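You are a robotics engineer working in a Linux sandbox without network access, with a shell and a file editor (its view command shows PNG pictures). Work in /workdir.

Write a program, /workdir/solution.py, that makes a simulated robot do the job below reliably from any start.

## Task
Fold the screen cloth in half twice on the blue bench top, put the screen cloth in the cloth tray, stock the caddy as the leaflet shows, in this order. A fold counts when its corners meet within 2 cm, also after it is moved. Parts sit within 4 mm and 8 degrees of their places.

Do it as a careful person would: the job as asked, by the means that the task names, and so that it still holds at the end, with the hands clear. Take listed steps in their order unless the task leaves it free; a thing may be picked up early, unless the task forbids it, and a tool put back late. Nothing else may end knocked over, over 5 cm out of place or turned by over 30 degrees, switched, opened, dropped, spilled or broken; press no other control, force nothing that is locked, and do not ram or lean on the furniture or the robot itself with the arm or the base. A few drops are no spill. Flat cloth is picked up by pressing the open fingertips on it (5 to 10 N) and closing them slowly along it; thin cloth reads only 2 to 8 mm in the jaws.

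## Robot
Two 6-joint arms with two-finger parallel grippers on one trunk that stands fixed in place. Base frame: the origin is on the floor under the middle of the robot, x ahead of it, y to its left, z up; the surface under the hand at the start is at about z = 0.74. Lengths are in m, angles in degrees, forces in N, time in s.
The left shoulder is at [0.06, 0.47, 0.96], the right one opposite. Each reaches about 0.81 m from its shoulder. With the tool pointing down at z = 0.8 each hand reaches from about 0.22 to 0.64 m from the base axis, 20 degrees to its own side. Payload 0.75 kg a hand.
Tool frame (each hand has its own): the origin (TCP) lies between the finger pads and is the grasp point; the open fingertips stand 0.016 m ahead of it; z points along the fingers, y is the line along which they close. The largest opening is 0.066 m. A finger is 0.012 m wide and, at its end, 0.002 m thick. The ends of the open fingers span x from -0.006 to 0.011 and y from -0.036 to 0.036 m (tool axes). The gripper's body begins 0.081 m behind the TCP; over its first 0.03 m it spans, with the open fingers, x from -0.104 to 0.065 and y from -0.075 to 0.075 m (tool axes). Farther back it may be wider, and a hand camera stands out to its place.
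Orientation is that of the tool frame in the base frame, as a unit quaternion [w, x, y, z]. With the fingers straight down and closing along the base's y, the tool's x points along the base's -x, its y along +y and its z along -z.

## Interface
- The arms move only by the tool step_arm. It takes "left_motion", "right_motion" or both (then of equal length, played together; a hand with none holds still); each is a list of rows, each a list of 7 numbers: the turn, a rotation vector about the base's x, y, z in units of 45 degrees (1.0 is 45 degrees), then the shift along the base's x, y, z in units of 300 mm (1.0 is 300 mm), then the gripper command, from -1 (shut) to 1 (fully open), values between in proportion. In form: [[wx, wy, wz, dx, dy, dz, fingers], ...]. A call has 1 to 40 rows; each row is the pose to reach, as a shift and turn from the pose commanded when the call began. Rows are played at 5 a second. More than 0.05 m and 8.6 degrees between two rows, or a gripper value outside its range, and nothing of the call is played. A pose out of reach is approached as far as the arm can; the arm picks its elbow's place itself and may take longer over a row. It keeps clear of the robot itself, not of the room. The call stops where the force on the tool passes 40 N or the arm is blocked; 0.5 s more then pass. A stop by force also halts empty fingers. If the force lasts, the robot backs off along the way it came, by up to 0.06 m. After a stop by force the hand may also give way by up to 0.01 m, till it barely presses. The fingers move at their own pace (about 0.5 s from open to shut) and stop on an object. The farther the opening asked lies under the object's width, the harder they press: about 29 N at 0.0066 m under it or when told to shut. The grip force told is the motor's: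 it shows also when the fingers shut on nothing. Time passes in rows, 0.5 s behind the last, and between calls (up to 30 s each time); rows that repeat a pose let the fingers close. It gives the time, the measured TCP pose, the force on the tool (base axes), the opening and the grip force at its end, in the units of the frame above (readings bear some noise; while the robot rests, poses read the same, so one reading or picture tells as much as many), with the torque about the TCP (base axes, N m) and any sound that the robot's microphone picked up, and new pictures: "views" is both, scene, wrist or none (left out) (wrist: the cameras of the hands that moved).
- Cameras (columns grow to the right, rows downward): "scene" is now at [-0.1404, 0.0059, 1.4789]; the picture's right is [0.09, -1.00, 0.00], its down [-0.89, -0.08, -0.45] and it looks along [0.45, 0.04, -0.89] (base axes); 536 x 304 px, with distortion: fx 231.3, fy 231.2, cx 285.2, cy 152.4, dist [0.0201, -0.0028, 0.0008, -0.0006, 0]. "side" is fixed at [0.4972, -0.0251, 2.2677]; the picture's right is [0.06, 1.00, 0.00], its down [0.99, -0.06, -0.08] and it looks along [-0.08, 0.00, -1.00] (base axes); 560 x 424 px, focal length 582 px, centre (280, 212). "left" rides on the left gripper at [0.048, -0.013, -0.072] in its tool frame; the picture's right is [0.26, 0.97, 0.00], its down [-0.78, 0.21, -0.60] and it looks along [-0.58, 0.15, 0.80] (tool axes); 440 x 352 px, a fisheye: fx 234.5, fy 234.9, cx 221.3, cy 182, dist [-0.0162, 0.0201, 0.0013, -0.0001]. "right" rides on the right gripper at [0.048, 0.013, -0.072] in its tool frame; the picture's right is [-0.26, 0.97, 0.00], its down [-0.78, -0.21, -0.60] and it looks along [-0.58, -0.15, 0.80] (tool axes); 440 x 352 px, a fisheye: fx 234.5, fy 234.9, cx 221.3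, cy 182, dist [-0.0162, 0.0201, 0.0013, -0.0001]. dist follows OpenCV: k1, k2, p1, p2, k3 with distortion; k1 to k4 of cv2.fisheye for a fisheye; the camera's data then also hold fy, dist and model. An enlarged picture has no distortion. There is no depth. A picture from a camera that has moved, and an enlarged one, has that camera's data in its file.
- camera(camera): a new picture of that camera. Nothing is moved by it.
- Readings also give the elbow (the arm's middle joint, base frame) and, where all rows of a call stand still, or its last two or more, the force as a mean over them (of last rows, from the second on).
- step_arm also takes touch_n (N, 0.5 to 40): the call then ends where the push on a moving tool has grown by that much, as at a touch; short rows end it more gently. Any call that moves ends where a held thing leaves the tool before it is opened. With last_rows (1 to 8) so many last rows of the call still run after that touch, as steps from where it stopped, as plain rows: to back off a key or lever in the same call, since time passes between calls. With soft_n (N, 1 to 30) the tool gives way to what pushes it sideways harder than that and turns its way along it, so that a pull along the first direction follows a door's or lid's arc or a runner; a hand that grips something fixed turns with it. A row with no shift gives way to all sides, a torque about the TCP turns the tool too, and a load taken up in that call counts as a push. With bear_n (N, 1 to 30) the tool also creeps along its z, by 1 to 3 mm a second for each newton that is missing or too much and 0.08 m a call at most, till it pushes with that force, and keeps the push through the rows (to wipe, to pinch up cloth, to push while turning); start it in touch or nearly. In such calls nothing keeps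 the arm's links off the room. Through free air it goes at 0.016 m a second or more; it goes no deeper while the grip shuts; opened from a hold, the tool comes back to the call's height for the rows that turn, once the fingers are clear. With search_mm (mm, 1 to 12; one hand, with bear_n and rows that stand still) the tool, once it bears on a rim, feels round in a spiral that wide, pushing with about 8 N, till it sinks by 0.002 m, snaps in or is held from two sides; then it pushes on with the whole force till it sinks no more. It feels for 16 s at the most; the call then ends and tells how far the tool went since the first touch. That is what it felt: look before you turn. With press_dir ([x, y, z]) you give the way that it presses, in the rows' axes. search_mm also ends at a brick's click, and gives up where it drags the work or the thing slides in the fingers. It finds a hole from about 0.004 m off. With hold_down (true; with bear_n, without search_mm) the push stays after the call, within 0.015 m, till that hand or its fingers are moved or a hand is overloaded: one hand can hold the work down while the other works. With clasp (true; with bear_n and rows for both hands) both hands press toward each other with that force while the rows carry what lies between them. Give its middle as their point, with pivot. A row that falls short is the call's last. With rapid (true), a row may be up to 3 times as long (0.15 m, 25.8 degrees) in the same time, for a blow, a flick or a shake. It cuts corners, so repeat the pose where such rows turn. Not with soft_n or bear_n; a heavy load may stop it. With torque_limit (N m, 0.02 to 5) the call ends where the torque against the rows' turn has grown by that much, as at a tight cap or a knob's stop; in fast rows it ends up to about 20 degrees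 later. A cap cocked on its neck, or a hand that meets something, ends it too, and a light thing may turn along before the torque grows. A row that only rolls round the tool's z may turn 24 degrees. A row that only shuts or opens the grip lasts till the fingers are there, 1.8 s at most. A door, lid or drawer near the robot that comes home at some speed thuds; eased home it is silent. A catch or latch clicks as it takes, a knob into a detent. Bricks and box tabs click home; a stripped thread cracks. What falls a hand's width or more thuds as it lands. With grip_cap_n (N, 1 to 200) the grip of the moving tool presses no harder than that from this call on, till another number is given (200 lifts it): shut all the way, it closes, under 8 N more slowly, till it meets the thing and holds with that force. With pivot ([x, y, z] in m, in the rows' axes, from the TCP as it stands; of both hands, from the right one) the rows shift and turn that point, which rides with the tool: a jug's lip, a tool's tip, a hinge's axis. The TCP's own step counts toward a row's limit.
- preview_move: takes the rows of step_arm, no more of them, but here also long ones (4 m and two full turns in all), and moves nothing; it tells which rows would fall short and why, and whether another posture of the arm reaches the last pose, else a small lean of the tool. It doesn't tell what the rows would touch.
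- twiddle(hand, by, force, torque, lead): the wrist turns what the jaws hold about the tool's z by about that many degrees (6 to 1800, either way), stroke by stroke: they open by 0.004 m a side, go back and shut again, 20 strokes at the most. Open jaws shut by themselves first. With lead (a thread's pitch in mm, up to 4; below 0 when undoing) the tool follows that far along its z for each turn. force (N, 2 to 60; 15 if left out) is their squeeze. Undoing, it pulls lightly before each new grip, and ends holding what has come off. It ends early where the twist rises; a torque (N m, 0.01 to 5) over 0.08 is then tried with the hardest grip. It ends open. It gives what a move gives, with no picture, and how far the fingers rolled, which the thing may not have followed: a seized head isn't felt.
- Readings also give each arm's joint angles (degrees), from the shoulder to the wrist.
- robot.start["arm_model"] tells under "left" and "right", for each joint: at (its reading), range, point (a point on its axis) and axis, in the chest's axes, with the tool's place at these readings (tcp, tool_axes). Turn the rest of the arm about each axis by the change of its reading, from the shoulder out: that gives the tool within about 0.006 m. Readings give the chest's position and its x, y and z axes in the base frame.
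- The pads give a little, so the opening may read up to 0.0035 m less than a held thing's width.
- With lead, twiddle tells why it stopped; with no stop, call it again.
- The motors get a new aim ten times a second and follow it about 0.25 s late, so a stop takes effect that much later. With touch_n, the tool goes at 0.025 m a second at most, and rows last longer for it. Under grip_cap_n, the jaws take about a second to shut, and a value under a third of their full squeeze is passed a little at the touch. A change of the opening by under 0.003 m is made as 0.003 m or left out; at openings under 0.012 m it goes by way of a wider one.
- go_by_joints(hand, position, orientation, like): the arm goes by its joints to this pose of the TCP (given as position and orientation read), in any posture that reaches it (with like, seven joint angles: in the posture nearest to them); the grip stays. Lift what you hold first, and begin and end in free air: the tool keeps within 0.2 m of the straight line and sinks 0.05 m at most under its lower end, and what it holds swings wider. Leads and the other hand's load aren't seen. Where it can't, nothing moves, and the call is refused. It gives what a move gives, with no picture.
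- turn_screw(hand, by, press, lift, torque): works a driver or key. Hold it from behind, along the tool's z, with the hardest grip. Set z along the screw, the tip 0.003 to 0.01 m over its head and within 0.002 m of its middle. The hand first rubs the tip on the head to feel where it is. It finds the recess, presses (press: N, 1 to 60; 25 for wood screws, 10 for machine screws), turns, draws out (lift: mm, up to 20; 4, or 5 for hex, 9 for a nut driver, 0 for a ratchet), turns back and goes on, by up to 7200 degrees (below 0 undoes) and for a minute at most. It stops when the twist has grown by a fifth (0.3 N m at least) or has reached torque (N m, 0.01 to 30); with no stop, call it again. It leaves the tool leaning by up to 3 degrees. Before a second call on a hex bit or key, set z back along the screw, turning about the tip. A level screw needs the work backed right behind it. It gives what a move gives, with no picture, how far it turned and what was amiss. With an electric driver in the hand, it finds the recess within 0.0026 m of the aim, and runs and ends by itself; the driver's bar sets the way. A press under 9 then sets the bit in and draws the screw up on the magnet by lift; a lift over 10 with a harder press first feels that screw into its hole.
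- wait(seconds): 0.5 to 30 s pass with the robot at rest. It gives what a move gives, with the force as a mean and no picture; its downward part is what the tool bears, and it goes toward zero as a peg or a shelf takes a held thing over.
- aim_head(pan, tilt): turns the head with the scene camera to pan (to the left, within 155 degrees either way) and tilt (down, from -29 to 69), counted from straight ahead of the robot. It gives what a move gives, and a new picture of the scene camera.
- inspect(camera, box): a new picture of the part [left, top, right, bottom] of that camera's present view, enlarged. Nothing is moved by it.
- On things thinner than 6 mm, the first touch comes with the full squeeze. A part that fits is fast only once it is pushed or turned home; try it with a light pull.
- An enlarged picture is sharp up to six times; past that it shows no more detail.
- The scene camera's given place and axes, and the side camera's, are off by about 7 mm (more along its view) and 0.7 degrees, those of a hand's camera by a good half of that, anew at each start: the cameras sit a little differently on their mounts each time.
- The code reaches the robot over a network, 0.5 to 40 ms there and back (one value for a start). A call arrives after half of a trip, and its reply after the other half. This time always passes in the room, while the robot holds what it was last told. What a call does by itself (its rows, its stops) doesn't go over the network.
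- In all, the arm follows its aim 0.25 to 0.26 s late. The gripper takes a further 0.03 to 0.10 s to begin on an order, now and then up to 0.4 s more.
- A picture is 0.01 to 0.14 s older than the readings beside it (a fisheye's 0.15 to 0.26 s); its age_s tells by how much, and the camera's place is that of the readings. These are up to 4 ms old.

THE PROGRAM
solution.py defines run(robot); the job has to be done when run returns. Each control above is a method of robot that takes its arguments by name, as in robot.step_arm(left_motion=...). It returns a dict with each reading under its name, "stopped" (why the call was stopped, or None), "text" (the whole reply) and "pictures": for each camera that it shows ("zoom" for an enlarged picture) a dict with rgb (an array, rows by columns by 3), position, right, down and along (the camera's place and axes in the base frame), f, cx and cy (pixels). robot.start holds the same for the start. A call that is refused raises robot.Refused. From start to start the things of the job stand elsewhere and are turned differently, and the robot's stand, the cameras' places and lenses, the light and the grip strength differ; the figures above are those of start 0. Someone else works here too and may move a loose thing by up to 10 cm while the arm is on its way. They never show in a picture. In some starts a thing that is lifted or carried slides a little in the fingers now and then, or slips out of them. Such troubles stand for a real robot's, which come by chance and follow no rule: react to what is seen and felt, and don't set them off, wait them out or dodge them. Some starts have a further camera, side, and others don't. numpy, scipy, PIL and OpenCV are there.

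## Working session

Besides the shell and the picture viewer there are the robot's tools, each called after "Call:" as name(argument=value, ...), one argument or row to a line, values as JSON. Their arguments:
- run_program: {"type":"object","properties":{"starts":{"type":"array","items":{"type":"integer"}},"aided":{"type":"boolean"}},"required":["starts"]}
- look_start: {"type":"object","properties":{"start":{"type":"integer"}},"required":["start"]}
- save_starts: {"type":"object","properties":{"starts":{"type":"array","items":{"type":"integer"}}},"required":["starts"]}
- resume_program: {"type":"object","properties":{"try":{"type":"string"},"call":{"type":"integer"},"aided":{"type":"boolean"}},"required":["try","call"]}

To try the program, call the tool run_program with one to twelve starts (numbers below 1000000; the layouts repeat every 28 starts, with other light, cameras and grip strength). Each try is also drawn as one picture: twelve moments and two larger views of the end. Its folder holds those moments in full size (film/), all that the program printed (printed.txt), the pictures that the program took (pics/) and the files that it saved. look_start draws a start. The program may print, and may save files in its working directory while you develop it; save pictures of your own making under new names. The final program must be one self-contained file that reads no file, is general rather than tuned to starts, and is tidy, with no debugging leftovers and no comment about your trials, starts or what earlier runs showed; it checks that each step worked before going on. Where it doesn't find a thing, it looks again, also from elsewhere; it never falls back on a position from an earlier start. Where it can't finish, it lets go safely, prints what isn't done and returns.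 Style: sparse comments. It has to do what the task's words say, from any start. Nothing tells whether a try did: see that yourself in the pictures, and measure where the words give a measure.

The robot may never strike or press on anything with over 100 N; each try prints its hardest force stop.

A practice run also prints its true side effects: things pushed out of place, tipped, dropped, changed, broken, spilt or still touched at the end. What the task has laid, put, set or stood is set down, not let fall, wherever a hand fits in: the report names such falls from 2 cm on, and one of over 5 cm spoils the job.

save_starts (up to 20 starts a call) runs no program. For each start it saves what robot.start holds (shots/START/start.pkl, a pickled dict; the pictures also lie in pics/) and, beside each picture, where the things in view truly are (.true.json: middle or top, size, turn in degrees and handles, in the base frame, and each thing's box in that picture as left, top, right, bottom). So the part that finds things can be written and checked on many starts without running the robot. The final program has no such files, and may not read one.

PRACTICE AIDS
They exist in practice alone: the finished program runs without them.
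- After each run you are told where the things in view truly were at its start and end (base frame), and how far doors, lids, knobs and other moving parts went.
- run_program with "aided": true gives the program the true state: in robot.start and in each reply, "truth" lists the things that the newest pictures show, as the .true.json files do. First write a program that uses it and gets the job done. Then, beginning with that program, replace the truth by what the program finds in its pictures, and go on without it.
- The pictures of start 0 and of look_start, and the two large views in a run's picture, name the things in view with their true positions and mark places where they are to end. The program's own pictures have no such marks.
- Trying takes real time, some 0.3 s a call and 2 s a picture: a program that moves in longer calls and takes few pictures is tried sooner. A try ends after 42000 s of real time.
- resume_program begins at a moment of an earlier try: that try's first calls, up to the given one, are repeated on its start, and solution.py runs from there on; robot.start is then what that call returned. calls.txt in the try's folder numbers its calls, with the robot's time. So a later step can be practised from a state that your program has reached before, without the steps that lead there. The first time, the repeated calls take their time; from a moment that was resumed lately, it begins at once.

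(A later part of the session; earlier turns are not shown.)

```bash
cd /workdir && cat src/f_cloth.py
```

```text
HALF = CLOTH_SIDE / 2
EASY_REACH = 0.582
SPAN = CLOTH_SIDE - 0.036
LAYING = np.array([[0.112, 0.175], [0.106, 0.150], [0.08, 0.125], [-0.005, 0.068], [-0.045, 0.036], [-0.06, 0.03]])
INSET = 0.014
TRAY_FLOOR = 0.004
U, V = np.eye(2)


def tip_of(pose):
    return pose[:3] + axes(pose) @ [PAD_X, 0, TIP]


def incline(pose):
    return np.degrees(np.arccos(-axes(pose)[2, 2]))


def fingers_at(arm, xy, z, heading, tilt=0.0, lean=0.0, level=0.0):
    """The pose with the fingertips at a point, z over the bench; lean tips the wrist leftward.

    For more reach it is tilted by up to level degrees more, then inclined toward the shoulder.
    """
    inward = -toward(arm.outward(xy))
    way = -np.sign(inward @ toward(heading))
    for more in np.arange(0, 60, 1.5):
        R = axes([0, 0, 0, heading, tilt + way * min(more, level), 0])
        R = turn(at(left_of(inward) * np.radians(max(0, more - level)), 0)) @ turn(at(toward(heading) * -np.radians(lean), 0)) @ R
        tcp = at(xy, BENCH + z + 0.005 * abs(R[2, 0])) - R @ [PAD_X, 0, TIP]
        if norm(tcp - R[:, 2] * arm.hand_length - arm.shoulder) < EASY_REACH:
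            break
    return pose_of(tcp, R)


def hanging(rig, frame, t, z, span=SPAN):
    """Both hands at the ends of the cloth's middle line, which runs along u."""
    return {hand: fingers_at(rig.arms[hand], frame.xy(side * span / 2, t), z, frame.angle + 90 + 90 * side,
                             level=45 if z < 0.04 and frame.angle > 45 else 18 * (side > 0)) for hand, side in zip(HANDS, (1, -1))}


def closed_corner(rig, frame, s, t, z):
    return fingers_at(rig.arms["right"], frame.xy(s, t), z, frame.angle, lean=-26)


def open_corner(rig, frame, s, t, z, lean=0.0):
    return fingers_at(rig.arms["left"], frame.xy(s, t), z, frame.angle - 90, 22, lean, 18)


def across(rig, frame, s, t, z, lean=0.0):
    return fingers_at(rig.arms["left"], frame.xy(s, t), z, frame.angle + 90, 0, -lean, 35)


def overhead(rig, frame, s, t, z):
    """The left hand over a point, with its camera on one of the packet's open sides."""
    arm, xy = rig.arms["left"], frame.xy(s, t)
    return fingers_at(arm, xy, z, min(frame.angle - np.array([90, 180]), key=lambda heading: abs(wrap(heading - arm.outward(xy)))))


def together(rig, stations, gaps=None, **options):
    return rig.move({hand: [station[hand] for station in stations] for hand in stations[0]}, gaps, **options)


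def drawn_back(frame):
    """How far the strip is drawn toward the robot before it is turned over."""
    return np.clip(frame.xy(-0.132, -0.06)[0] - 0.245, 0, 0.09)


def strip_work(rig, frame):
    """The hands' poses in making a strip and folding it: hand, opening, the incline that does no harm, poses."""
    lays, back = [hanging(rig, frame, t, z) for t, z in LAYING[[1, -1]]], drawn_back(frame)
    return (("left", 0.04, 30, [lay["left"] for lay in lays]), ("right", 0.01, 36, [lay["right"] for lay in lays]),
            ("right", 0.02, 36, [closed_corner(rig, frame, s, -0.06, z) for s, z in ((-0.132, 0.014), (-0.112 - back, 0.06), (0.05 - back, 0.06), (0.11 - back, 0.02))]),
            ("left", 0.044, 26, [open_corner(rig, frame, s, 0.045, z) for s, z in ((-0.133, 0), (-0.112 - back, 0.06), (0.12 - back, 0))]),
            ("left", 0.04, 10, [across(rig, frame, s - back, t, 0) for s, t in ((0.15, 0.06), (0.02, 0.01))]))


def strip_points(frame, open_edge=0.075):
    return at(frame.xy(*block([-HALF, -0.08, 0], [HALF, open_edge, 0], 0.02)[:, :2].T), CLOTH_Z)


def strip_merit(rig, frame, solids, edge):
    """The least clearance of cloth and hands, less a toll for long reaches."""
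    outline = strip_points(frame)
    room = [clearance(outline, solids) + 0.012, outline[:, 0].min() - edge + 0.015]
    if min(room) < 0.005:
        return min(room) - 1
    toll, work = 0.3 * max(0, -clearance(strip_points(frame, LAYING[0, 0] + 0.02), solids)), strip_work(rig, frame)
    for hand, gap, harmless, poses in work:
        room.append(clearance(swept(hand, poses, gap), solids))
        toll += max(0, max(map(incline, poses)) - harmless) ** 2 * 3e-5 + max(0, max(map(rig.arms[hand].stretch, poses)) - EASY_REACH)
    return min(*room, 0.02) - toll - 4e-5 * work[0][3][-1][5] ** 2


def plan_strip(rig, near, solids, edge):
    def merit(place):
        return strip_merit(rig, Frame(place[:2], place[2]), solids, edge)
    places = block([0.4, near[1] - 0.06, 0], [0.49, near[1] + 0.09, 0], 0.03)
    found = [max((place + [0, 0, angle] for place in places), key=merit) for angle in (0, 15)]
    for step in (0.015, 0.008, 0.004):
        changes = block([-1] * 3, [1] * 3, 1) * [step, step, 400 * step]
        found = [max(place + changes, key=merit) for place in found]
    best = max(found, key=merit)
    return Frame(best[:2], best[2]), merit(best)


def middle_line(corners):
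    """The line to fold along, u pointing to the left, and its length."""
    left, right = corners[:2].mean(0), corners[2:].mean(0)
    return Frame((left + right) / 2 - 0.001 * left_of(unit(left - right)), bearing(left - right)), norm(left - right)


def slide_caddy(rig, bench, needed, pin):
    """Takes the caddy by the web between two holes and draws it off the needed points, while the left hand pins the cloth."""
    def room(shift):
        caddy = caddy_at(bench.caddy + [*shift, 0])
        return min([clearance(needed, [caddy])] + [caddy.distance(foot) - part.radius + 0.01 for part, foot in bench.parts.items()])
    if bench.caddy_drawn:
        raise Failed("the cloth is caught under the caddy")
    arm, shift = rig.arms["right"], max(0.025 * toward(np.arange(0, 360, 15)), key=room)
    web = min(bench.caddy[:2] + spun([[-0.088, -0.002], [0.087, -0.002]], bench.caddy[2]), key=lambda xy: norm(needed[:, :2] - xy).min())
    heading = min(bench.caddy[2] + np.array([0, 180]), key=lambda heading: abs(wrap(heading - arm.outward(web))))
    start, end = (fingers_at(arm, xy, CADDY_TOP - BENCH - 0.011, heading) for xy in (web, web + shift))
    go(rig, {"left": raised(pin, 0.12)}, {"left": 0.04})
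    touch_down(rig, {"left": pin}, 0.04, 14)
    travel(rig, start, TRAVEL, {"right": 0.06})
    if rig.move({"right": [raised(start, 0.025), start]}, pace=0.01):
        rig.grip({"right": 0.0}, rows=3, rest=2, grip_cap_n=GRIP)
        note("web", rig.gap("right") * 1000, shift * 1000)
        rig.move({"right": [raised(start, 0.012), raised(end, 0.012)]}, pace=0.004)
        note("slid", (rig.pose("right") - end)[:3] * 1000, rig.reading["right_force"], rig.reading["left_force"])
        note("look", "right")
        rig.move({"right": raised(end, -0.001)}, pace=0.004)
    bench.caddy_drawn = True
    release(rig, 0.055)
    park(rig, "left")
    bench.survey()


def make_room(rig, bench, corners):
    """Plans where the strip will lie; None if things stood in the way and had to be set aside."""
    line, length = middle_line(corners)
    pinch = swept("right", [hanging(rig, line, 0, z, length - 0.036)["right"] for z in (0, 0.03, 0.06)], 0.04)
    spread = at(line.xy(*block([-HALF, -HALF, 0], [HALF, HALF, 0], 0.005)[:, :2].T), CLOTH_Z)
    if clearance(np.vstack([pinch, spread]), [caddy_at(bench.caddy)]) < 0.003:
        return slide_caddy(rig, bench, np.vstack([pinch, spread]), hanging(rig, line, 0, 0.001, length - 0.08)["left"])
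    blocking = [part for part, foot in bench.parts.items() if clearance(pinch, part.solids(foot)) < 0.009]
    backdrop = [Backdrop(rig.whole)]
    frame, merit = plan_strip(rig, line.origin, bench.solids(blocking) + backdrop, bench.edge)
    if merit < 0.004:
        frame, merit = plan_strip(rig, line.origin, bench.solids(PARTS) + backdrop, bench.edge)
    needed = np.vstack([pinch, strip_points(frame)] + [swept(hand, poses, gap) for hand, gap, _, poses in strip_work(rig, frame)])
    blocking = [part for part, foot in bench.parts.items() if clearance(needed, part.solids(foot)) < 0.004 or part in blocking]
    note("plan", frame.origin * 1000, frame.angle, merit * 1000, [part.name for part in blocking])
    for part in blocking:
        Errand(bench, part).persist(Errand.set_aside, np.vstack([needed, spread]))
    return None if blocking else frame


def rim_in(view, frame, ground=blue, height=0.0):
    points, normals = rim_on_bench(view, *cloth_rim(view, ground), CLOTH_Z + height)
    return frame.local(points), spun(normals, -frame.angle)


def edge_near(rim, place, out, width=0.025):
    """How far the rim that faces the way out lies beyond a place; None if it is not seen."""
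    points, normals = rim
    beyond, aside = (points - place) @ out, cross2(points - place, np.array(out))
    good = (normals @ out > 0.75) & (np.abs(aside) < width) & (np.abs(beyond) < 0.05)
    return np.median(beyond[good]) if good.sum() > 5 else None


def corner_near(rim, place, along):
    """The open corner near a place, at the end of the cloth that faces the way along; None if it is not seen."""
    corner = np.array(place, float)
    for _ in range(2):
        end, side = edge_near(rim, corner - 0.022 * V, along, 0.018), edge_near(rim, corner - 0.025 * along, V, 0.02)
        corner += (end or 0) * along + (side or 0) * V
    return None if end is None or side is None else corner


def touch_down(rig, poses, gap, force):
    go(rig, {hand: [raised(pose, 0.028), raised(pose, 0.008)] for hand, pose in poses.items()}, dict.fromkeys(poses, gap), pace=0.008)
    return rig.press(poses, force)


def pinch_line(rig, line, length, gap=0.04, force=8, slack=0.01):
    """Pinches the cloth near both ends of a line and lifts it a little; gives the span to carry it by."""
    poses, empty = hanging(rig, line, 0, 0.001, length - 0.036), HANDS
    for _ in range(4):
        touch_down(rig, {hand: poses[hand] for hand in empty}, gap, force)
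        note("down", *[line.local(tip_of(rig.pose(hand))) * 1000 - [side * (length - 0.036) * 500, 0] for hand, side in zip(HANDS, (1, -1))])
        for hand in empty:
            for rows in (6, 2, 1):
                if rig.gap(hand) > gap / 2:
                    rig.press({hand: poses[hand]}, force - 1)
                if rig.grip({hand: 0.0}, rows=rows, rest=2, grip_cap_n=20):
                    break
        note("pinch", [rig.gap(hand) for hand in HANDS], *[line.local(tip_of(rig.pose(hand))) * 1000 - [side * (length - 0.036) * 500, 0] for hand, side in zip(HANDS, (1, -1))], poses["right"][4], (tip_of(rig.pose("right"))[2] - BENCH) * 1000)
        if min(map(rig.gap, HANDS)) > 0.001:
            span = norm(tip_of(rig.pose("left")) - tip_of(rig.pose("right"))) - slack
            together(rig, [hanging(rig, line, 0, z, span + less) for z, less in ((0.005, 0.4 * slack), (0.012, 0), (0.025, 0))], pace=0.008)
            if min(map(rig.gap, HANDS)) > 0.001:
                return span
            together(rig, [hanging(rig, line, 0, 0.005, span + slack)], pace=0.008)
        empty = [hand for hand in HANDS if rig.gap(hand) <= 0.001]
        go(rig, {hand: raised(poses[hand], 0.02) for hand in empty}, dict.fromkeys(empty, gap), pace=0.008, grip_cap_n=200)
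    raise Failed("the cloth could not be pinched")


def take_cloth(rig, bench):
    """Gets hold of the spread cloth by its middle line; gives that line, the span and the place for the strip."""
    for _ in range(5):
        scene = see_cloth(rig)
        frame = make_room(rig, bench, corners_in(rig, scene))
        if frame is None:
            park(rig, "right")
            continue
        line, length = middle_line(corners_in(rig, scene))
        together(rig, [hanging(rig, line, 0, 0.16, CLOTH_SIDE)], dict.fromkeys(HANDS, 0.04), rest=2)
        if not has_moved(rig, scene, rig.zoom(around(line.origin, 0.25))):
            for hand in HANDS:
                match_rim(rig, rig.wrist(hand), scene)
            line, length = middle_line(corners_in(rig, scene))
            together(rig, [hanging(rig, line, 0, z, length - 0.036) for z in (0.12, 0.035)], pace=0.02)
            if not has_moved(rig, scene, rig.zoom(around(line.origin, 0.25))):
                return line, pinch_line(rig, line, length), frame
        park(rig, *HANDS)
        bench.see_tray()
        bench.survey()
        park(rig, "right")
    raise Failed("the cloth does not stay in its place")


def lay_strip(rig, line, span, frame):
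    """Lets the cloth hang in half, turns it and lays it down; the right hand keeps its hold."""
    top, over = LAYING[0, 1], Frame(frame.xy(0, LAYING[0, 0]), frame.angle)
    together(rig, [hanging(rig, line, 0, z, span) for z in (0.045, 0.1, top)], pace=0.015)
    together(rig, [hanging(rig, between(line, over, k), 0, top, span) for k in np.linspace(0.125, 1, 8)], pace=0.02, rest=6)
    note("hang", over)
    stations = [hanging(rig, frame, t, z, span) for t, z in LAYING[1:]]
    t, z = LAYING[-1]
    stations[-1]["right"] = closed_corner(rig, frame, -span / 2, t, z)
    together(rig, stations, pace=0.012)
    note("laid", [rig.gap(hand) for hand in HANDS])
    rig.grip({"left": 0.03}, rows=2, rest=1, grip_cap_n=200)
    rig.move({"left": raised(rig.pose("left"), 0.04), "right": closed_corner(rig, frame, -span / 2 - 0.004, t - 0.004, 0.013)}, pace=0.008)
    go(rig, {"left": [hanging(rig, frame, 0.12, 0.15, 0.2)["left"], open_corner(rig, frame, -0.07, 0.17, 0.16)]})


def close_by(rig, way, gap, shift, roll=0.0, lead=0.0, force=20, till=0.0):
    """Closes the left hand while it moves along way, so that its rear finger pushes the cloth's edge."""
    steps = []
    for part in np.r_[np.linspace(0.1, 1, 10), 1, 1]:
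        tip = at(-left_of(way), 0) * roll * part
        steps.append([*tip, *(at(way * (shift * part + lead * min(1, 3 * part)), 0) + np.cross(np.radians(tip), TIP * UP)), gap + (till - gap) * part])
    if not rig.push({"left": steps}, grip_cap_n=force):
        rig.grip({"left": till}, rest=2)


def straddle(rig, frame, posture, edge, t, out, gap, lean, force, outside=0.005):
    """Sets the left hand down with one finger on the cloth and the other just beyond its end, which faces out along u."""
    s = edge + out * (outside - gap / 2)
    for _ in range(3):
        touch_down(rig, {"left": posture(rig, frame, s, t, 0.002, out * lean)}, gap, force)
        rig.grip({"left": gap}, rest=1)
        pose = rig.pose("left")
        finger = max((frame.local(pose[:3] + axes(pose) @ [0.008, side * rig.gap("left") / 2, TIP]) for side in (-1, 1)), key=lambda at_: out * at_[0])
        beyond = edge_near(rim_in(rig.wrist("left"), frame), finger, out * U, 0.02)
        note("land", (finger - [edge, t]) * 1000, beyond and beyond * 1000, (tip_of(pose)[2] - BENCH) * 1000, pose[5])
        if beyond is None or abs(beyond + outside) < 0.0055:
            break
        s += out * (beyond + outside)
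        rig.move({"left": raised(pose, 0.025)}, pace=0.012)


def take_open_corner(rig, frame, corner, gap=0.04, loose=0.013):
    """Pinches both layers at the strip's near end, with the left hand; gives that corner."""
    for _ in range(3):
        go(rig, {"left": open_corner(rig, frame, corner[0] + 0.015, corner[1] - 0.005, 0.05)}, {"left": gap}, rest=2, grip_cap_n=200)
        seen = corner_near(rim_in(rig.wrist("left"), frame), corner, -U)
        corner = corner if seen is None else seen
        note("near", corner * 1000)
        note("save", "strip", None, frame, corner)
        straddle(rig, frame, open_corner, corner[0], corner[1] - INSET, -1, gap, 2.7, 8)
        close_by(rig, frame.u, gap, (gap - loose) / 2, lead=0.004, till=loose)
        note("cloth", frame, "f1", rig.gap("left") * 1000)
        pose = raised(rig.pose("left"), 0.003)
        rig.move({"left": pose}, pace=0.002)
        rig.move({"left": pose - [*0.003 * frame.u, 0, 0, 0, 0]}, {"left": 0.0}, pace=0.002, rest=3)
        note("closed", rig.gap("left") * 1000)
        for _ in range(2):
            if rig.gap("left") > 0.0075:
                rig.grip({"left": rig.gap("left") + 0.006}, rest=1)
                rig.grip({"left": 0.0}, rest=2, grip_cap_n=200)
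                note("again", rig.gap("left") * 1000)
        if rig.gap("left") > 0.0015:
            return corner
    raise Failed("the strip's end could not be pinched")


def shake_off(rig, hand, depth):
    """As long as cloth clings to a pad, the open hand goes down again and works its jaws."""
    gap, high = rig.gap(hand), rig.pose(hand)
    pads = np.array([[[PAD_X, side * (gap / 2 - 0.005), z] for z in np.linspace(-0.004, 0.004, 9)] for side in (-1, 1)])
    for _ in range(3):
        view = rig.wrist(hand)
        covered = sample(yellow(view.rgb).astype(np.float32), view.pixel(view.tool[0] + pads @ view.tool[1].T)).mean(1)
        note("cling", covered)
        if covered.max() < 0.7:
            return
        rig.move({hand: raised(high, -depth)}, pace=0.01)
        for opening in (0.004, gap):
            rig.grip({hand: opening}, rest=1)
        rig.move({hand: high}, pace=0.015)


def fold_strip(rig, frame):
    """Takes the strip's near end by both corners and lays it on the far end; gives the packet's open corner."""
    rim = rim_in(rig.zoom(around(frame.origin, 0.2)), frame)
    near, far = (corner_near(rim, [way * HALF, 0.07], way * U) for way in (-1, 1))
    note("cloth", frame, "f1", near, far, [edge_near(rim, [s, -0.075], -V, 0.03) for s in (-0.05, 0.11)])
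    if near is None or far is None:
        raise Failed("the folded strip is not to be seen")
    held, back = frame.local(tip_of(rig.pose("right"))), drawn_back(frame)
    near = take_open_corner(rig, frame, near)
    t, ahead = near[1] - INSET, frame.local(tip_of(rig.pose("left")))[0] - held[0]

    def both(s, z, ahead, aside=0.0):
        return {"left": open_corner(rig, frame, s + ahead, t + aside, z), "right": closed_corner(rig, frame, s, held[1] + 0.004 + aside, z)}
    together(rig, [both(held[0] + 0.005, 0.03, ahead), both(held[0] - back + 0.02, 0.06, ahead + 0.004)], pace=0.01, rest=2)
    note("look", "left")
    note("cloth", frame, "take", rig.gap("left") * 1000, back * 1000)
    far[0] -= max(0, back - 0.012)
    aside = far[1] - near[1]
    together(rig, [both(far[0] - s, z, ahead, aside * share) for s, z, share in ((0.22, 0.08, 0.3), (0.16, 0.088, 0.6), (0.115, 0.072, 0.9))],
             pace=0.012, rest=2)
    seen = corner_near(rim_in(rig.wrist("left"), frame), far, U)
    note("cloth", frame, "far", far, seen)
    far = far if seen is None else seen
    aside = far[1] - near[1] - 0.003
    end = far[0] - 0.0505 + 0.4 * aside
    together(rig, [both(end - s, z, 0.012, aside) for s, z in ((0.045, 0.062), (0.015, 0.034), (0, 0.015))], pace=0.012)
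    rig.move({"left": both(end, 0.012, 0.015, aside)["left"]}, pace=0.004)
    for gap, force in ((0.006, 200), (0.0, 3)):
        rig.grip({"right": gap}, rest=2, grip_cap_n=force)
    for s, z, more, pace in ((0.008, 0.012, 0.022, 0.004), (0.03, 0.012, 0.02, 0.006), (0.034, 0.055, 0.02, 0.015)):
        together(rig, [both(end + s, z, more, aside)], {"left": 0.03, "right": 0.024}, pace=pace, grip_cap_n=200)
    shake_off(rig, "right", 0.043)
    go(rig, {"right": [closed_corner(rig, frame, end - 0.02, held[1] - 0.03, 0.13), PARK["right"]]})
    return far


def flatten(rig, frame, floor, corner, sweep=0.0):
    """Presses down a corner that curls up, after a low sweep toward it."""
    def finger(back, height):
        return overhead(rig, frame, *(corner - 0.004 - back * np.array([1, 0.4])), floor + height)
    go(rig, {"left": finger(sweep, 0.05)}, {"left": 0.0})
    go(rig, {"left": [finger(sweep, 0.028), finger(0.9 * sweep, 0.014), finger(0, 0.011)]}, pace=0.006)
    rig.press({"left": finger(0, 0.005)}, 4)
    go(rig, {"left": raised(rig.pose("left"), 0.04)}, pace=0.012)
    note("cloth", frame, "tap")


def trailing(packet, goal, share):
    """The packet's frame on its way to the goal, drawn crease first, so that its open end follows without skidding."""
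    ahead, aside = goal.local(packet.xy(0.074)) - [0.074, 0]
    points = np.array([packet.xy(0.074), packet.xy(0.074 - max(0.06, 0.85 * aside)), goal.xy(0.074 + min(ahead, 0.18)), goal.xy(0.074)])
    while len(points) > 2:
        points = points[:-1] + share * np.diff(points, axis=0)
    way = points[0] - points[1]
    return Frame(points[0] - share * way - 0.074 * unit(way), bearing(way))


def lay_in_tray(rig, bench, frame, corner):
    """Takes the packet by its last crease and draws it into the tray; gives its frame there."""
    gap, t = 0.04, corner[1] - 0.065
    go(rig, {"left": across(rig, frame, corner[0] - 0.138, t, 0.06)}, {"left": gap}, rest=2)
    crease = corner[0] - 0.146 - (edge_near(rim_in(rig.wrist("left"), frame), [corner[0] - 0.146, t], -U, 0.02) or 0)
    note("crease", (crease - corner[0]) * 1000)
    straddle(rig, frame, across, crease, t, -1, gap, 5, 5, 0.009)
    note("cloth", frame, "land")
    close_by(rig, frame.u, gap, 0.02, 1, 0.006, 10)
    packet, goal = Frame(frame.xy(*corner - 0.074), frame.angle), Frame(bench.tray.xy(0, 0.022), bench.tray.angle - 90)
    hold = packet.local(tip_of(rig.pose("left")))
    note("cloth", frame, "hold", hold, rig.gap("left") * 1000)
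    frames = [trailing(packet, goal, share) for share in np.linspace(0, 1, 21)]
    gone = np.cumsum(norm(np.diff([f.xy(*hold) for f in frames], axis=0)))
    heights = np.minimum(np.interp(gone, [0, 0.015, 0.04, 0.1, 0.2], [0.008, 0.025, 0.037, 0.046, 0.052]),
                         np.interp(gone[-1] - gone, [0, 0.04, 0.08], [0.021, 0.043, 0.052]))
    poses = [across(rig, f, hold[0] + 0.4 * max(0, z - 0.02), hold[1], z, min(38, 12 + 1200 * way)) for f, way, z in zip(frames[1:], gone, heights)]
    rig.move({"left": poses[:9]}, pace=0.012)
    note("cloth", frames[9], "mid", rig.gap("left") * 1000)
    rig.move({"left": poses[9:]}, pace=0.012)
    note("cloth", goal, "down", rig.gap("left") * 1000)
    rig.grip({"left": 0.02}, rows=2, rest=1, grip_cap_n=200)
    go(rig, {"left": [across(rig, goal, hold[0] - s, hold[1], z, 38) for s, z in ((0.022, 0.028), (0.035, 0.07))]}, {"left": 0.036}, pace=0.008)
    return goal


def layer_corners(view, frame, z, corner, step=0.00025):
    """How far the whole cloth reaches near a corner, and its top layer, which ends at the first sharp line."""
    places = corner + np.stack(np.meshgrid(*[np.arange(-0.05, 0.03, step)] * 2), -1)
    rgb = sample(view.rgb, view.pixel(at(frame.xy(places[..., 0], places[..., 1]), BENCH + z)))
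    light, cloth, sharp = np.log(rgb[..., :2].sum(-1) + 20), grown(grown(yellow(blur(rgb, 2)), -2), 2), 0
    for angle in range(0, 180, 12):
        a, b = np.moveaxis(spun(np.stack(np.meshgrid(*[np.arange(-14, 15)] * 2), -1), angle), -1, 0)
        kernel = a * np.exp(-a * a / 3.5 - b * b / 72)
        sharp = np.maximum(sharp, np.abs(cv2.filter2D(light - blur(light, 5), -1, 2 * kernel / np.abs(kernel).sum())))
    if cloth.mean() < 0.03:
        return None
    top = places[grown(largest(grown(cloth & (sharp < max(0.025, 3 * np.median(sharp[cloth]))), -5)), 5)]
    cloth = places[cloth]
    return cloth[cloth.sum(1) > cloth.sum(1).max() - 0.014].max(0) - 0.001, top[top.sum(1).argmax()] + 0.0025


def see_corners(rig, frame, floor, corner):
    """The packet's open corner and that of its top layer, seen from outside."""
    for _ in range(3):
        s, t = frame.local(frame.xy(*corner + 0.028) + 0.048 * toward(overhead(rig, frame, *corner, 0)[3]))
        go(rig, {"left": overhead(rig, frame, s, t, floor + 0.062)}, {"left": FULL_GAP}, rest=2)
        view = rig.wrist("left")
        pixels = view.pixel(at(frame.xy(*around(corner - 0.01, 0.04)[:, :2].T), BENCH + floor + 0.014)).clip(0, view.size - 1)
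        found = layer_corners(rig.wrist("left", np.r_[pixels.min(0), pixels.max(0)]), frame, floor + 0.014, corner)
        if found is not None and np.abs(found[0] - corner).max() < 0.022:
            return found
        corner = corner - 0.03 if found is None else found[0]
    raise Failed("the folded cloth's corner is not to be seen")


def draw_top(rig, frame, floor, corner, top):
    """Pinches the top layer alone at its corner and lays that on the others, following them as they slide."""
    def fingers(s, t, z):
        return {"left": across(rig, frame, s, t - 0.022, floor + z, 2)}

    def lower_end():
        return edge_near(rim_in(rig.wrist("left"), frame, pale if floor else blue, floor + 0.004), corner - 0.036 * V, U, 0.014)
    gap = 0.038
    s, t = top[0] + 0.004 - gap / 2, top[1]
    go(rig, fingers(s, t, 0.05), {"left": gap})
    touch_down(rig, fingers(s, t, 0.004), gap, 3)
    before = lower_end()
    close_by(rig, -frame.u, gap, 0.018)
    rig.move(fingers(frame.local(tip_of(rig.pose("left")))[0], t, 0.022), pace=0.005)
    note("cloth", frame, "pinched", rig.gap("left") * 1000)
    for z in (0.02, 0.018, 0.011):
        now = lower_end()
        s, t = corner[0] - 0.034 + (0 if None in (before, now) else now - before), corner[1] + 0.001
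        note("cloth", frame, "slid", [before, now])
        rig.move(fingers(s, t, z), pace=0.005)
    rig.move(fingers(s + 0.012, t, 0.012), {"left": 0.024}, pace=0.003, grip_cap_n=200)
    together(rig, [fingers(s + 0.022, t, 0.013), fingers(s + 0.022, t, 0.05)], pace=0.006)


def even_up(rig, frame, floor, corner, overhang=None):
    """Lays the top layer's corner flat on the others; gives the open corner, its overhang, and whether the layers meet.

    The third layer may overhang the lower two and hide them; where that is not given, corner tells where they end.
    """
    rim, top = see_corners(rig, frame, floor, corner)
    note("cloth", frame, "first", rim, top - rim)
    for last in (False, False, True):
        flatten(rig, frame, floor, top)
        rim, top = see_corners(rig, frame, floor, rim)
        if overhang is None:
            overhang = np.clip(rim[0] - corner[0], 0, 0.014)
        goal = rim - [0.7 * overhang, 0.003]
        note("cloth", frame, "seen", rim, top - rim, overhang * 1000, norm(top - goal) * 1000)
        if norm(top - goal) < 0.011 or last:
            return rim, overhang, norm(top - goal) < 0.016
        draw_top(rig, frame, floor, goal, top)
        rim, top = see_corners(rig, frame, floor, rim)
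        note("cloth", frame, "drawn", rim, top - rim)
```

```bash
cd /workdir && cat src/c_things.py src/d_bench.py src/c_room.py
```

```text
# Log red over green, log blue over green, log brightness over the bench's; then their spreads.
SHADES = {"bench": (-0.41, 0.33, -0.1, 0.11, 0.1, 0.45), "black": (0.0, 0.03, -0.9, 0.08, 0.08, 0.33),
          "grey": (-0.04, 0.06, -0.35, 0.08, 0.08, 0.45), "white": (-0.02, 0.0, 0.25, 0.08, 0.07, 0.42),
          "teal": (-1.05, 0.05, -0.2, 0.3, 0.1, 0.6), "green": (-0.76, -0.42, -0.4, 0.2, 0.2, 0.6),
          "orange": (0.6, -0.85, 0.1, 0.13, 0.25, 0.6), "pink": (0.38, 0.18, 0.1, 0.13, 0.09, 0.55),
          "purple": (0.32, 0.7, -0.2, 0.17, 0.17, 0.6), "red": (0.95, 0.1, -0.1, 0.25, 0.14, 0.6)}
BENCH_TONE = np.array([-0.39, 0.325, 0])
CADDY_TOP = BENCH + 0.0288
HOLE_FLOOR = BENCH + 0.005
RING = 0.0045


def unhidden(view):
    """The pixels that neither the robot's plate nor the fingers cover."""
    grid = np.stack(np.meshgrid(*[np.arange(4, n + 4, 8) for n in view.size]), -1)
    behind = view.ground(grid, TRUNK.top)[..., 0] if view.p[2] > TRUNK.top else np.ones(grid.shape[:2])
    mask = (cv2.resize(behind, None, fx=8, fy=8)[:view.size[1], :view.size[0]] > TRUNK.half[0] + 0.005).astype(np.uint8)
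    if view.owner != "scene":
        p, R = view.tool
        for side in (-1, 1):
            points = finger_points(side, view.gap)
            for level in np.arange(TIP, -0.04, -0.0113):
                pixels = view.pixel(p + points[np.abs(points[:, 2] - level + 0.006) < 0.008] @ R.T)
                cv2.fillConvexPoly(mask, cv2.convexHull(np.clip(pixels, -4000, 4000).astype(np.int32)), 0)
    return grown(mask, -2).astype(np.float32)


def likeness(view, shade):
    """How well each pixel shows a shade, from 0 to 1; "any" tells which pixels count.

    The bench is the colour standard, and it tints what lies in shadow.
    """
    if not view.likeness:
        r, g, b = np.moveaxis(np.log(blur(view.rgb, 0.6) + 12), -1, 0)
        seen = np.stack([r - g, b - g, np.maximum(np.maximum(r, g), b)], -1)
        bench = (np.abs(seen[..., :2] - BENCH_TONE[:2]) < 0.2).all(-1)
        seen -= np.median(seen[bench], axis=0) - BENCH_TONE if bench.mean() > 0.03 else [0, 0, np.log(135)]
        view.likeness["any"] = unhidden(view)
        for name, s in SHADES.items():
            off = seen - s[:3]
            if name != "bench":
                tint = np.clip(off @ BENCH_TONE / (BENCH_TONE @ BENCH_TONE), 0, np.clip(0.15 - 0.5 * off[..., 2], 0, 0.4))
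                off -= tint[..., None] * BENCH_TONE
            far = ((off / s[3:]) ** 2).sum(-1)
            view.likeness[name] = np.exp(-far ** 1.5 / 6).astype(np.float32) * view.likeness["any"]
    return view.likeness[shade]


def facing(eye, axis):
    """Axes of a round thing: toward the eye, sideways, along it."""
    side = unit(np.cross(axis, eye))
    return np.stack([np.cross(side, axis), side, np.broadcast_to(axis, side.shape)], -2)


class Part:
    """A round thing: its hole in the caddy, where it is held, and its outline as height, radius, shade; all in mm."""

    def __init__(self, name, hole, hold, *outline):
        self.name, self.hole, self.hold, self.shade = name, np.array(hole) / 1000, hold / 1000, outline[0][2]
        self.levels, self.radii = np.array([point[:2] for point in outline]).T / 1000
        self.shades = [point[2] for point in outline]
        self.height, self.radius = self.levels[-1], self.radii[0]
        self.ring = self.radius + 0.0015 + RING / 2
        self.bands = []
        for k in range(1, len(outline)):
            if k == 1 or self.shades[k] != self.shades[k - 1]:
                self.bands.append((self.shades[k], []))
            (r0, r1), (z0, z1) = self.radii[k - 1:k + 1], self.levels[k - 1:k + 1]
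            count = int(np.hypot(r1 - r0, z1 - z0) / 0.014) + 1
            for share in (np.arange(count) + 0.5) / count:
                r, z = r0 + (r1 - r0) * share, z0 + (z1 - z0) * share
                for c, s in toward(np.array([-52, 0, 52] + [130, -130] * int(r1 == 0))):
                    self.bands[-1][1].append((r * c, r * s, z, (z1 - z0) * c * r / count, (r0 - r1) * r / count))
        for side in (-1, 1):
            self.bands.append(("bench", [(0, side * (self.radius + 0.005), z, 1e-4, 5e-5) for z in np.linspace(0.1, 0.9, 4) * self.height]))
        self.bands.append(("bench", [(self.radius + 0.006, 0, 0, 1e-4, 1e-4), (-max(self.radii[-2], 0.01) - 0.006, 0, self.height, 1e-4, 1e-4)]))

    def width(self, z):
        return 2 * np.interp(z, self.levels, self.radii)

    def evidence(self, views, feet, axis=UP):
        """How well the pictures bear out that the part is there, from 0 to 1; every band has to fit."""
        eyes = [unit(view.p - feet - axis * self.height / 2) for view in views]
        frames = [facing(eye, axis) for eye in eyes]
        total = weights = 0
        for shade, marks in self.bands:
            marks, fit, seen, area = np.array(marks), 0, 0, 1e-9
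            for view, eye, frame in zip(views, eyes, frames):
                pixels = view.pixel(feet[..., None, :] + marks[:, :3] @ frame)
                shown = np.maximum((frame[..., ::2, :] * eye[..., None, :]).sum(-1) @ marks[:, 3:].T, 0)
                fit = fit + (sample(likeness(view, shade), pixels) * shown).sum(-1)
                seen = seen + (sample(likeness(view, "any"), pixels) * shown).sum(-1)
                area = area + shown.sum(-1)
            least = 0.25 if shade == "bench" else 0.04
            total = total + np.sqrt(area) * np.log(least + (1 - least) * (fit + 0.02 * area) / (seen + 0.1 * area))
            weights = weights + np.sqrt(area)
        return np.exp(total / weights)

    def edges(self, eye, foot, axis):
        """The visible edges: points from the foot, ways out of the shade and along the edge, and the shades."""
        frame = facing(eye - foot, axis)
        eye = frame @ (eye - foot)
        found, hidden_below = [], 2
        for k in range(1, len(self.levels)):
            (r0, r1), (z0, z1), shade = self.radii[k - 1:k + 1], self.levels[k - 1:k + 1], self.shades[k]
            hidden = (r0 + (r1 - r0) / (z1 - z0 + 1e-6) * (eye[2] - z0)) / eye[0]
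            if z1 - z0 > 0.005 and abs(hidden) < 0.8:
                for z in np.arange(z0 + 0.002, z1, 0.004):
                    for c, s in toward(np.degrees(np.arccos(hidden)) * np.array([-1, 1])):
                        found.append((shade, [c * self.width(z) / 2, s * self.width(z) / 2, z], [c, s, 0], [(r1 - r0) * c, (r1 - r0) * s, z1 - z0]))
            for c, s in toward(np.arange(0, 360, 7.5 if k == 1 else 15)) if r0 > 0.006 else ():
                if c > hidden + max(0.35, 0.004 / eye[0]) and (c < hidden_below or shade != self.shades[k - 1]):
                    found.append((shade, [r0 * c, r0 * s, z0], unit([(r0 - r1) * c, (r0 - r1) * s, z0 - z1]), [-s, c, 0]))
            hidden_below = hidden
        shades, *vectors = map(np.array, zip(*found))
        sight = vectors[0][:, None] + (eye - vectors[0])[:, None] * np.linspace(0.02, 0.6, 30)[:, None]
        free = ((norm(sight[..., :2]) > self.width(sight[..., 2]) / 2 - 0.0005) | (sight[..., 2] > self.height)).all(1)
        return *(v[free] @ frame for v in vectors), shades[free]

    def opening(self, play):
        return self.width(self.hold - 0.008) + play

    def solids(self, foot):
        """The standing part as a stack of cylinders."""
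        steps = [k for k in range(len(self.levels) - 1) if self.radii[k] > self.radii[k + 1:].max() + 0.0015]
        return [Solid(foot, foot[2] + (self.levels[k] + self.levels[k + 1]) / 2, radius=self.radii[k:].max()) for k in steps]


# In the leaflet's order.
PARTS = [
    Part("screen spray", (-28.9, 31), 66, (0, 16, "teal"), (43, 16, "teal"), (66, 16, "white"), (78.5, 16, "teal"),
         (81.5, 11, "teal"), (93, 11, "white"), (93, 7, "white"), (108, 7, "white"), (108, 0, "white")),
    Part("solvent bottle", (-88.2, 31), 58, (0, 19, "white"), (38.5, 19, "white"), (61, 19, "black"), (69, 19, "white"),
         (80, 10, "white"), (92.5, 10, "black"), (92.5, 5, "black"), (106, 2, "black"), (106, 0, "black")),
    Part("air blower", (86.65, 31), 46, (0, 22, "orange"), (44, 22, "orange"), (55, 19.2, "orange"), (64, 13, "orange"),
         (69, 7.5, "orange"), (108, 2, "black"), (108, 0, "black")),
    Part("finger cot tube", (25.4, 31), 58, (0, 14.5, "grey"), (32, 14.5, "grey"), (54.6, 14.5, "white"), (60, 14.5, "grey"),
         (70, 15, "black"), (70, 0, "black")),
    Part("sticker tub", (86.65, -34.5), 50, (0, 17.5, "pink"), (49.4, 17.5, "pink"), (58, 18, "white"), (58, 0, "white")),
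    Part("inspection torch", (25.4, -34.5), 78, (0, 11.5, "purple"), (64.5, 11.5, "purple"), (72, 14, "purple"), (84, 14, "black"),
         (84, 11, "black"), (84, 0, "grey")),
    Part("lens brush", (-28.9, -34.5), 47, (0, 10.5, "red"), (49.6, 10.5, "red"), (52, 7.5, "red"), (62, 6.5, "any"),
         (80, 9, "black"), (80, 0, "black")),
    Part("swab tube", (-88.2, -34.5), 72, (0, 13, "green"), (41, 13, "green"), (64, 13, "white"), (74, 13, "green"),
         (86, 13.5, "white"), (86, 0, "white"))]


def climb(score, start, steps, rounds=3):
    """The best place near a start, by grids that get finer."""
    grid = np.stack(np.meshgrid(*[np.arange(-2, 3)] * len(steps)), -1).reshape(-1, len(steps))
    for k in range(rounds):
        places = start + grid * steps / 2 ** k
        scores = score(places)
        start = places[scores.argmax()]
    return start, scores.max()


def find_standing(part, views, low, high, solids=()):
    """The likeliest foot of a standing part between two corners and beside some solids, and how sure that is."""
    def score(xy):
        return part.evidence(views, at(xy, BENCH))
    places = block([*low, BENCH], [*high, BENCH], 0.005)
    for solid in solids:
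        places = places[solid.distance(places + 0.02 * UP) > 0.005]
    best = places[np.argsort(-score(places))[:5], :2]
    xy, sure = max((climb(score, xy, [0.003] * 2) for xy in best), key=lambda found: found[1])
    return at(xy, BENCH), sure


def fit_edges(view, place, freedoms, outs, alongs, shades, reaches):
    """Moves a model, place(change), till its edges lie on the picture's; a change of 1 is a likely one."""
    change, tones = np.zeros(freedoms), np.log(blur(view.rgb, 0.8) + 30)
    for reach in reaches:
        points = place(change)
        pixels, scale = view.pixel(points), view.f[0] / norm(points - view.p).mean()
        normals = left_of(unit(view.pixel(points + 0.001 * unit(alongs)) - pixels))
        normals *= np.sign((normals * (view.pixel(points + 0.001 * outs) - pixels)).sum(1))[:, None]
        steps, half = np.arange(-reach * scale - 0.5, reach * scale + 0.6, 0.25), max(1.5, 0.0008 * scale)
        line = pixels[:, None] + normals[:, None] * steps[:, None]

        def drop(image, by):
            return sample(image, line - by * normals[:, None]) - sample(image, line + by * normals[:, None])
        fits = sum(drop(likeness(view, shade), half) * (shades == shade)[:, None] for shade in set(shades))
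        response = np.sqrt(np.maximum(fits, 0)) * norm(drop(tones, 0.7)) * (sample(likeness(view, "any"), line + half * normals[:, None]) > 0.9)
        best = response.argmax(1)
        good = (fits[np.arange(len(best)), best] > 0.15) & (response.max(1) > 0.03) & (best > 0) & (best < len(steps) - 1)
        found, noise = line[np.arange(len(best)), best], max(0.4, 0.15 * reach * scale)

        def miss(x):
            d = ((view.pixel(place(x)) - found) * normals).sum(1)[good] / noise
            return np.r_[0.5 * np.sign(d) * np.sqrt(np.log1p(d * d)), x]
        change = least_squares(miss, change, method="lm").x
    return change, good & (np.abs(((view.pixel(place(change)) - found) * normals).sum(1)) < 2 * noise)


def fit_part(part, view, foot, axis, ways, turns, reaches, above=-1.0):
    """The part's foot and axis by its edges, and the share of them found; it may shift along ways and turn about its hold."""
    edges = part.edges(view.p, foot, axis)
    points, outs, alongs, shades = (column[edges[0] @ axis > above] for column in edges)
    ways, turns, hold = np.reshape(ways, (-1, 3)), np.reshape(turns, (-1, 3)), axis * part.hold

    def place(change, points=points):
        return foot + hold + change[:len(ways)] @ ways + (points - hold) @ turn(change[len(ways):] @ turns).T
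    change, found = fit_edges(view, place, len(ways) + len(turns), outs, alongs, shades, reaches)
    foot, top = place(change, np.array([[0, 0, 0], axis]))
    return foot, top - foot, found.mean()


def fit_caddy(view, caddy, reaches):
    """The middles of the holes by the edges of their rings, and the share of each ring found."""
    holes = at(caddy[:2] + spun([part.hole for part in PARTS], caddy[2]), CADDY_TOP)
    ways, middle = at(toward(np.arange(0, 360, 15)), 0), holes.mean(0)
    rows = [(hole + way * (part.ring + side * RING / 2), side * way, np.cross(UP, way), part.shade)
            for hole, part in zip(holes, PARTS) for way in ways for side in (-1, 1)]
    points, outs, alongs, shades = map(np.array, zip(*rows))

    def place(change, points=points):
        return middle + change[:3] * [0.006, 0.006, 0.003] + (points - middle) @ turn(change[3:] * np.radians([0.8, 0.8, 3])).T
    change, found = fit_edges(view, place, 6, outs, alongs, shades, reaches)
    return place(change, holes), found.reshape(len(PARTS), -1).mean(1)


def plan_view(image, view, low, high, z, step):
    """A picture redrawn on a level, rows along x and columns along y."""
    xy = np.stack(np.meshgrid(*[np.arange(a, b, step) for a, b in zip(low, high)], indexing="ij"), -1)
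    return sample(image, view.pixel(at(xy, z))), xy


def find_caddy(views, low, high, step=0.002):
    """The caddy's middle and angle by its coloured rings, and how sure that is."""
    offsets = np.arange(-17, 18) * step
    distance, rings = np.hypot(*np.meshgrid(offsets, offsets)), []
    for part in PARTS:
        plans, xy = zip(*[plan_view(likeness(view, part.shade), view, low, high, CADDY_TOP, step) for view in views])
        on, off = np.abs(distance - part.ring) < 0.002, np.abs(np.abs(distance - part.ring) - 0.006) < 0.002
        rings.append(blur(np.maximum(cv2.filter2D(np.mean(plans, axis=0), -1, on / on.sum() - off / off.sum()), 0), 0.8))

    def score(places):
        return np.mean([sample(ring, ((places[:, :2] + spun(part.hole, places[:, 2]) - low) / step)[:, ::-1])
                        for part, ring in zip(PARTS, rings)], axis=0)
    angles = np.arange(0, 360, 1.5)
    places = np.vstack([np.c_[xy[0].reshape(-1, 2)[ring.argmax()] - spun(part.hole, angles), angles] for part, ring in zip(PARTS, rings)])
    return climb(score, places[score(places).argmax()], [0.002, 0.002, 1.0], 4)


def fit_standing(part, view, foot):
    foot, _, share = fit_part(part, view, foot, UP, np.diag([0.004, 0.004, 0.002]), [], (0.005, 0.0025, 0.0015))
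    return foot, share


PARK = {"left": np.array([0.35, 0.52, 1.04, 0, 0, 0]), "right": np.array([0.32, -0.6, 1.04, 0, 0, 0])}
LOOKOUTS = np.array([[0.27, -0.3, 1.0, 0, -5, 0], [0.33, -0.52, 1.0, 60, 0, 0], [0.36, -0.1, 1.0, -70, 0, 0]])
RIGHT_SIDE = np.array([[0.17, -0.66], [0.74, 0.14]])
LEFT_SIDE = np.array([[0.17, 0.05], [0.72, 0.74]])
TRAY_SIDE, TRAY_TOP = 0.22, BENCH + 0.025


class Frame:
    """Plane axes: u at an angle from the base's x, v to its left."""

    def __init__(self, origin, angle):
        self.origin, self.angle = np.array(origin[:2], float), angle
        self.u = toward(angle)
        self.v = left_of(self.u)

    def xy(self, s, t=0.0):
        return self.origin + np.multiply.outer(s, self.u) + np.multiply.outer(t, self.v)

    def local(self, xy):
        return spun(np.asarray(xy)[..., :2] - self.origin, -self.angle)


def between(a, b, share):
    return Frame(a.origin + (b.origin - a.origin) * share, a.angle + (b.angle - a.angle) * share)


def area(low, high, z=BENCH):
    return block([*low, z], [*high, z], 9)


def around(xy, half):
    return area(xy - half, xy + half)


def go(rig, paths, gaps=None, **options):
    if not rig.move(paths, gaps, **options):
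        raise Failed("an arm was held up on its way")


def park(rig, *hands):
    paths = {}
    for hand in hands:
        pose = rig.pose(hand)
        paths[hand] = [raised(pose, max(0, BENCH + 0.21 - pose[2])), PARK[hand]]
    go(rig, paths, pace=0.04)


def find_tray(view, step=0.002):
    pale = sum(likeness(view, shade) for shade in ("white", "grey")) + yellow(view.rgb)
    plan, _ = plan_view(pale.astype(np.float32), view, *LEFT_SIDE, TRAY_TOP - 0.008, step)
    for outline in cv2.findContours(grown(grown(plan > 0.3, 2), -2).astype(np.uint8), cv2.RETR_EXTERNAL, cv2.CHAIN_APPROX_SIMPLE)[0]:
        middle, sides, angle = cv2.minAreaRect(outline)
        if (np.abs(np.array(sides) * step - TRAY_SIDE - 0.012) < 0.022).all() and cv2.contourArea(outline) > 0.88 * np.prod(sides):
            return Frame(LEFT_SIDE[0] + np.array(middle[::-1]) * step, (45 - angle) % 90 - 45)
    return None


def find_edge(view):
    """From which x on the bench top is seen."""
    plan, xy = plan_view(likeness(view, "bench"), view, (0.17, LEFT_SIDE[0, 1]), (0.4, 0.55), BENCH, 0.002)
    return xy[((plan > 0.2).mean(1) > 0.3).argmax(), 0, 0]


def caddy_at(place):
    return Solid(place[:2], CADDY_TOP, (0.24, 0.125), angle=place[2])


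class Backdrop:
    """The large things at the back of the bench, which lean away from their outline in a scene picture."""

    def __init__(self, view):
        free = likeness(view, "bench") + yellow(view.rgb)
        plan, xy = plan_view(free.astype(np.float32), view, (0.56, -0.2), (0.8, 0.2), BENCH, 0.004)
        self.outline = cKDTree(np.vstack([xy[grown(grown(plan < 0.1, -8), 8)], [9, 9]]))

    def distance(self, points):
        return self.outline.query(points[..., :2], distance_upper_bound=0.1)[0] + 0.5 * (points[..., 2] - BENCH) - 0.006


class Bench:
    """Where the things were last seen; parts holds the feet of those that stand on the bench."""

    def __init__(self, rig):
        self.rig, self.parts, self.seated, self.caddy, self.tray, self.edge = rig, {}, [], None, None, None
        self.caddy_drawn = False

    def hole(self, part):
        return at(self.caddy[:2] + spun(part.hole, self.caddy[2]), HOLE_FLOOR)

    def solids(self, but=()):
        tray = Solid(self.tray.origin, TRAY_TOP, (TRAY_SIDE, TRAY_SIDE), angle=self.tray.angle)
        feet = [(part, foot) for part, foot in self.parts.items() if part not in but] + [(part, self.hole(part)) for part in self.seated]
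        return [TRUNK, caddy_at(self.caddy), tray] + [solid for part, foot in feet for solid in part.solids(foot)]

    def see_tray(self):
        for pan in (0, 25):
            self.rig.aim_head(pan, 50)
            view = self.rig.zoom(area(*LEFT_SIDE))
            self.tray, self.edge = find_tray(view), find_edge(view)
            note("tray", self, view)
            if self.tray is not None:
                return self.rig.aim_head(0, 50)
        raise Failed("the cloth tray is not to be seen")

    def survey(self, held=None):
        """Finds the caddy and the standing parts, from more sides as long as one is missing."""
        park(self.rig, "right")
        self.rig.aim_head(0, 50)
        views, wanted = [self.rig.zoom(area(*RIGHT_SIDE, BENCH + 0.04))], [part for part in PARTS if part not in self.seated + [held]]
        for pose in LOOKOUTS:
            go(self.rig, {"right": pose}, rest=2, pace=0.04)
            views.append(self.rig.wrist("right"))
            self.caddy, sure = find_caddy(views, *RIGHT_SIDE)
            found = {part: find_standing(part, views, *RIGHT_SIDE, self.solids(PARTS)) for part in wanted}
            self.parts = {part: foot for part, (foot, evidence) in found.items() if evidence > 0.4}
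            note("parts", self, sure, found, views)
            if sure > 0.1 - 0.008 * len(self.seated) and len(self.parts) == len(wanted):
                return

    def is_disturbed(self, view):
        """Whether a hand camera sees a standing part away from its place."""
        found = [(find_standing(part, [view], foot[:2] - 0.11, foot[:2] + 0.11, self.solids([part])), foot) for part, foot in self.parts.items()]
        note("others", " ".join("%.2f/%.0f" % (sure, 1000 * norm(now - foot)) for (now, sure), foot in found))
        return any(sure > 0.6 and norm(now - foot) > 0.03 for (now, sure), foot in found)


def see_cloth(rig):
    """An enlarged picture of the cloth."""
    for pan in (0, 20, -20):
        rig.aim_head(pan, 50)
        whole = rig.scene()
        plan, xy = plan_view(yellow(whole.rgb).astype(np.float32), whole, (0.17, -0.4), (0.8, 0.5), BENCH, 0.005)
        points = xy[largest(plan > 0.5)]
        if len(points) > 400:
            return rig.zoom(area(points.min(0) - 0.04, points.max(0) + 0.04))
    raise Failed("the screen cloth is not to be seen")


def corners_in(rig, view):
    """The spread cloth's corners: far left, near left, near right, far right."""
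    corners = quad_corners(*rim_on_bench(rig.calibration.place(view), *cloth_rim(view)))
    if corners is None:
        raise Failed("the screen cloth does not lie spread out")
    return corners


def has_moved(rig, before, now):
    """Whether the cloth's rim, as far as it is seen now, has left its place."""
    (known, known_normals), (points, normals) = (rim_on_bench(rig.calibration.place(view), *cloth_rim(view)) for view in (before, now))
    return len(points) > 40 and np.mean(cKDTree(np.c_[known, 0.02 * known_normals]).query(np.c_[points, 0.02 * normals])[0] > 0.008) > 0.3


def calibrate(rig, hand, side):
    """Ties a hand to the scene camera by looking at the cloth from four sides."""
    arm = rig.arms[hand]
    for _ in range(3):
        scene, views = see_cloth(rig), []
        middle = corners_in(rig, scene).mean(0)
        for back, aside, z, twist, tilt, roll in ((0.01, 0.19, 0.92, -10, 0, 0), (0.12, 0.16, 0.99, -25, 10, 8),
                                                  (0.13, 0.1, 0.91, 30, 0, -8), (0.19, -0.04, 0.96, -15, 12, 0)):
            out = np.array([max(0.27, middle[0] - back), middle[1] + side * aside]) - arm.shoulder[:2]
            xy = arm.shoulder[:2] + unit(out) * min(norm(out), 0.55)
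            go(rig, {hand: np.r_[xy, z, bearing(middle - xy) + side * twist, tilt, side * roll]}, rest=2, pace=0.04)
            views.append(rig.wrist(hand))
        park(rig, hand)
        tips = find_tips(views)
        if tips is not None and not has_moved(rig, scene, rig.zoom(around(middle, 0.25))):
            rig.calibration.add_tips(views[-1], *tips)
            if sum(match_rim(rig, view, scene) for view in views) >= 3:
                return
    raise Failed(f"the {hand} hand's camera does not agree with the head's")
def block(low, high, step=0.016):
    sides = [np.linspace(a, b, int(np.ceil((b - a) / step)) + 1) for a, b in zip(low, high)]
    return np.stack(np.meshgrid(*sides), -1).reshape(-1, 3)


FINGER = np.array([[TIP, 0.006, 0.002], [-0.007, 0.013, 0.012], [-0.027, 0.020, 0.022], [-0.037, 0.024, 0.026],
                   [-0.050, 0.030, 0.028], [-0.075, 0.022, 0.028]])
BODY = {hand: np.vstack([block([-0.022, -0.077, -0.074], [0.022, 0.077, -0.074]),
                         block([-0.037, -0.077, -0.094], [0.033, 0.077, -0.094]),
                         block([0.041, y - 0.014, -0.097], [0.069, y + 0.014, -0.069], 0.028),
                         block([-0.115, -0.022, -0.14], [-0.06, 0.022, -0.097], 0.028),
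                         *[at(0.037 * toward(np.arange(0, 360, 45)), z) for z in (-0.12, -0.15, -0.18)]])
        for hand, y in zip(HANDS, (-0.016, 0.016))}


def finger_points(side, gap):
    levels = np.arange(TIP, -0.076, -0.0113)
    wide, thick = (np.interp(-levels, -FINGER[:, 0], FINGER[:, k]) for k in (1, 2))
    return np.vstack([np.c_[PAD_X + x * wide, side * (gap / 2 + y * thick), levels]
                      for x, y in ((-1, 0.2), (-1, 1), (0, 1), (1, 1), (1, 0.2))])


def hand_points(hand, gap):
    """Points on the hand's outside, in its tool frame."""
    return np.vstack([finger_points(-1, gap), finger_points(1, gap), BODY[hand]])


class Solid:
    """An upright box with rounded corners; without sides it is a cylinder."""

    def __init__(self, centre, top, sides=(0, 0), radius=0.0, angle=0.0):
        self.centre, self.top, self.angle = np.array(centre[:2], float), top, angle
        self.half, self.radius = np.array(sides) / 2, radius

    def distance(self, points):
        out = np.abs(spun(points[..., :2] - self.centre, -self.angle)) - self.half
        beside = norm(np.maximum(out, 0)) + np.minimum(out.max(-1), 0) - self.radius
        above = points[..., 2] - self.top
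        return np.hypot(np.maximum(beside, 0), np.maximum(above, 0)) + np.minimum(np.maximum(beside, above), 0)


TRUNK = Solid((0, 0), 0.84, (0.36, 1.4))


def clearance(points, solids):
    return min([0.1] + [solid.distance(points).min() for solid in solids])


def swept(hand, poses, gap):
    points = hand_points(hand, gap)
    return np.vstack([points @ axes(pose).T + pose[:3] for pose in poses])
```

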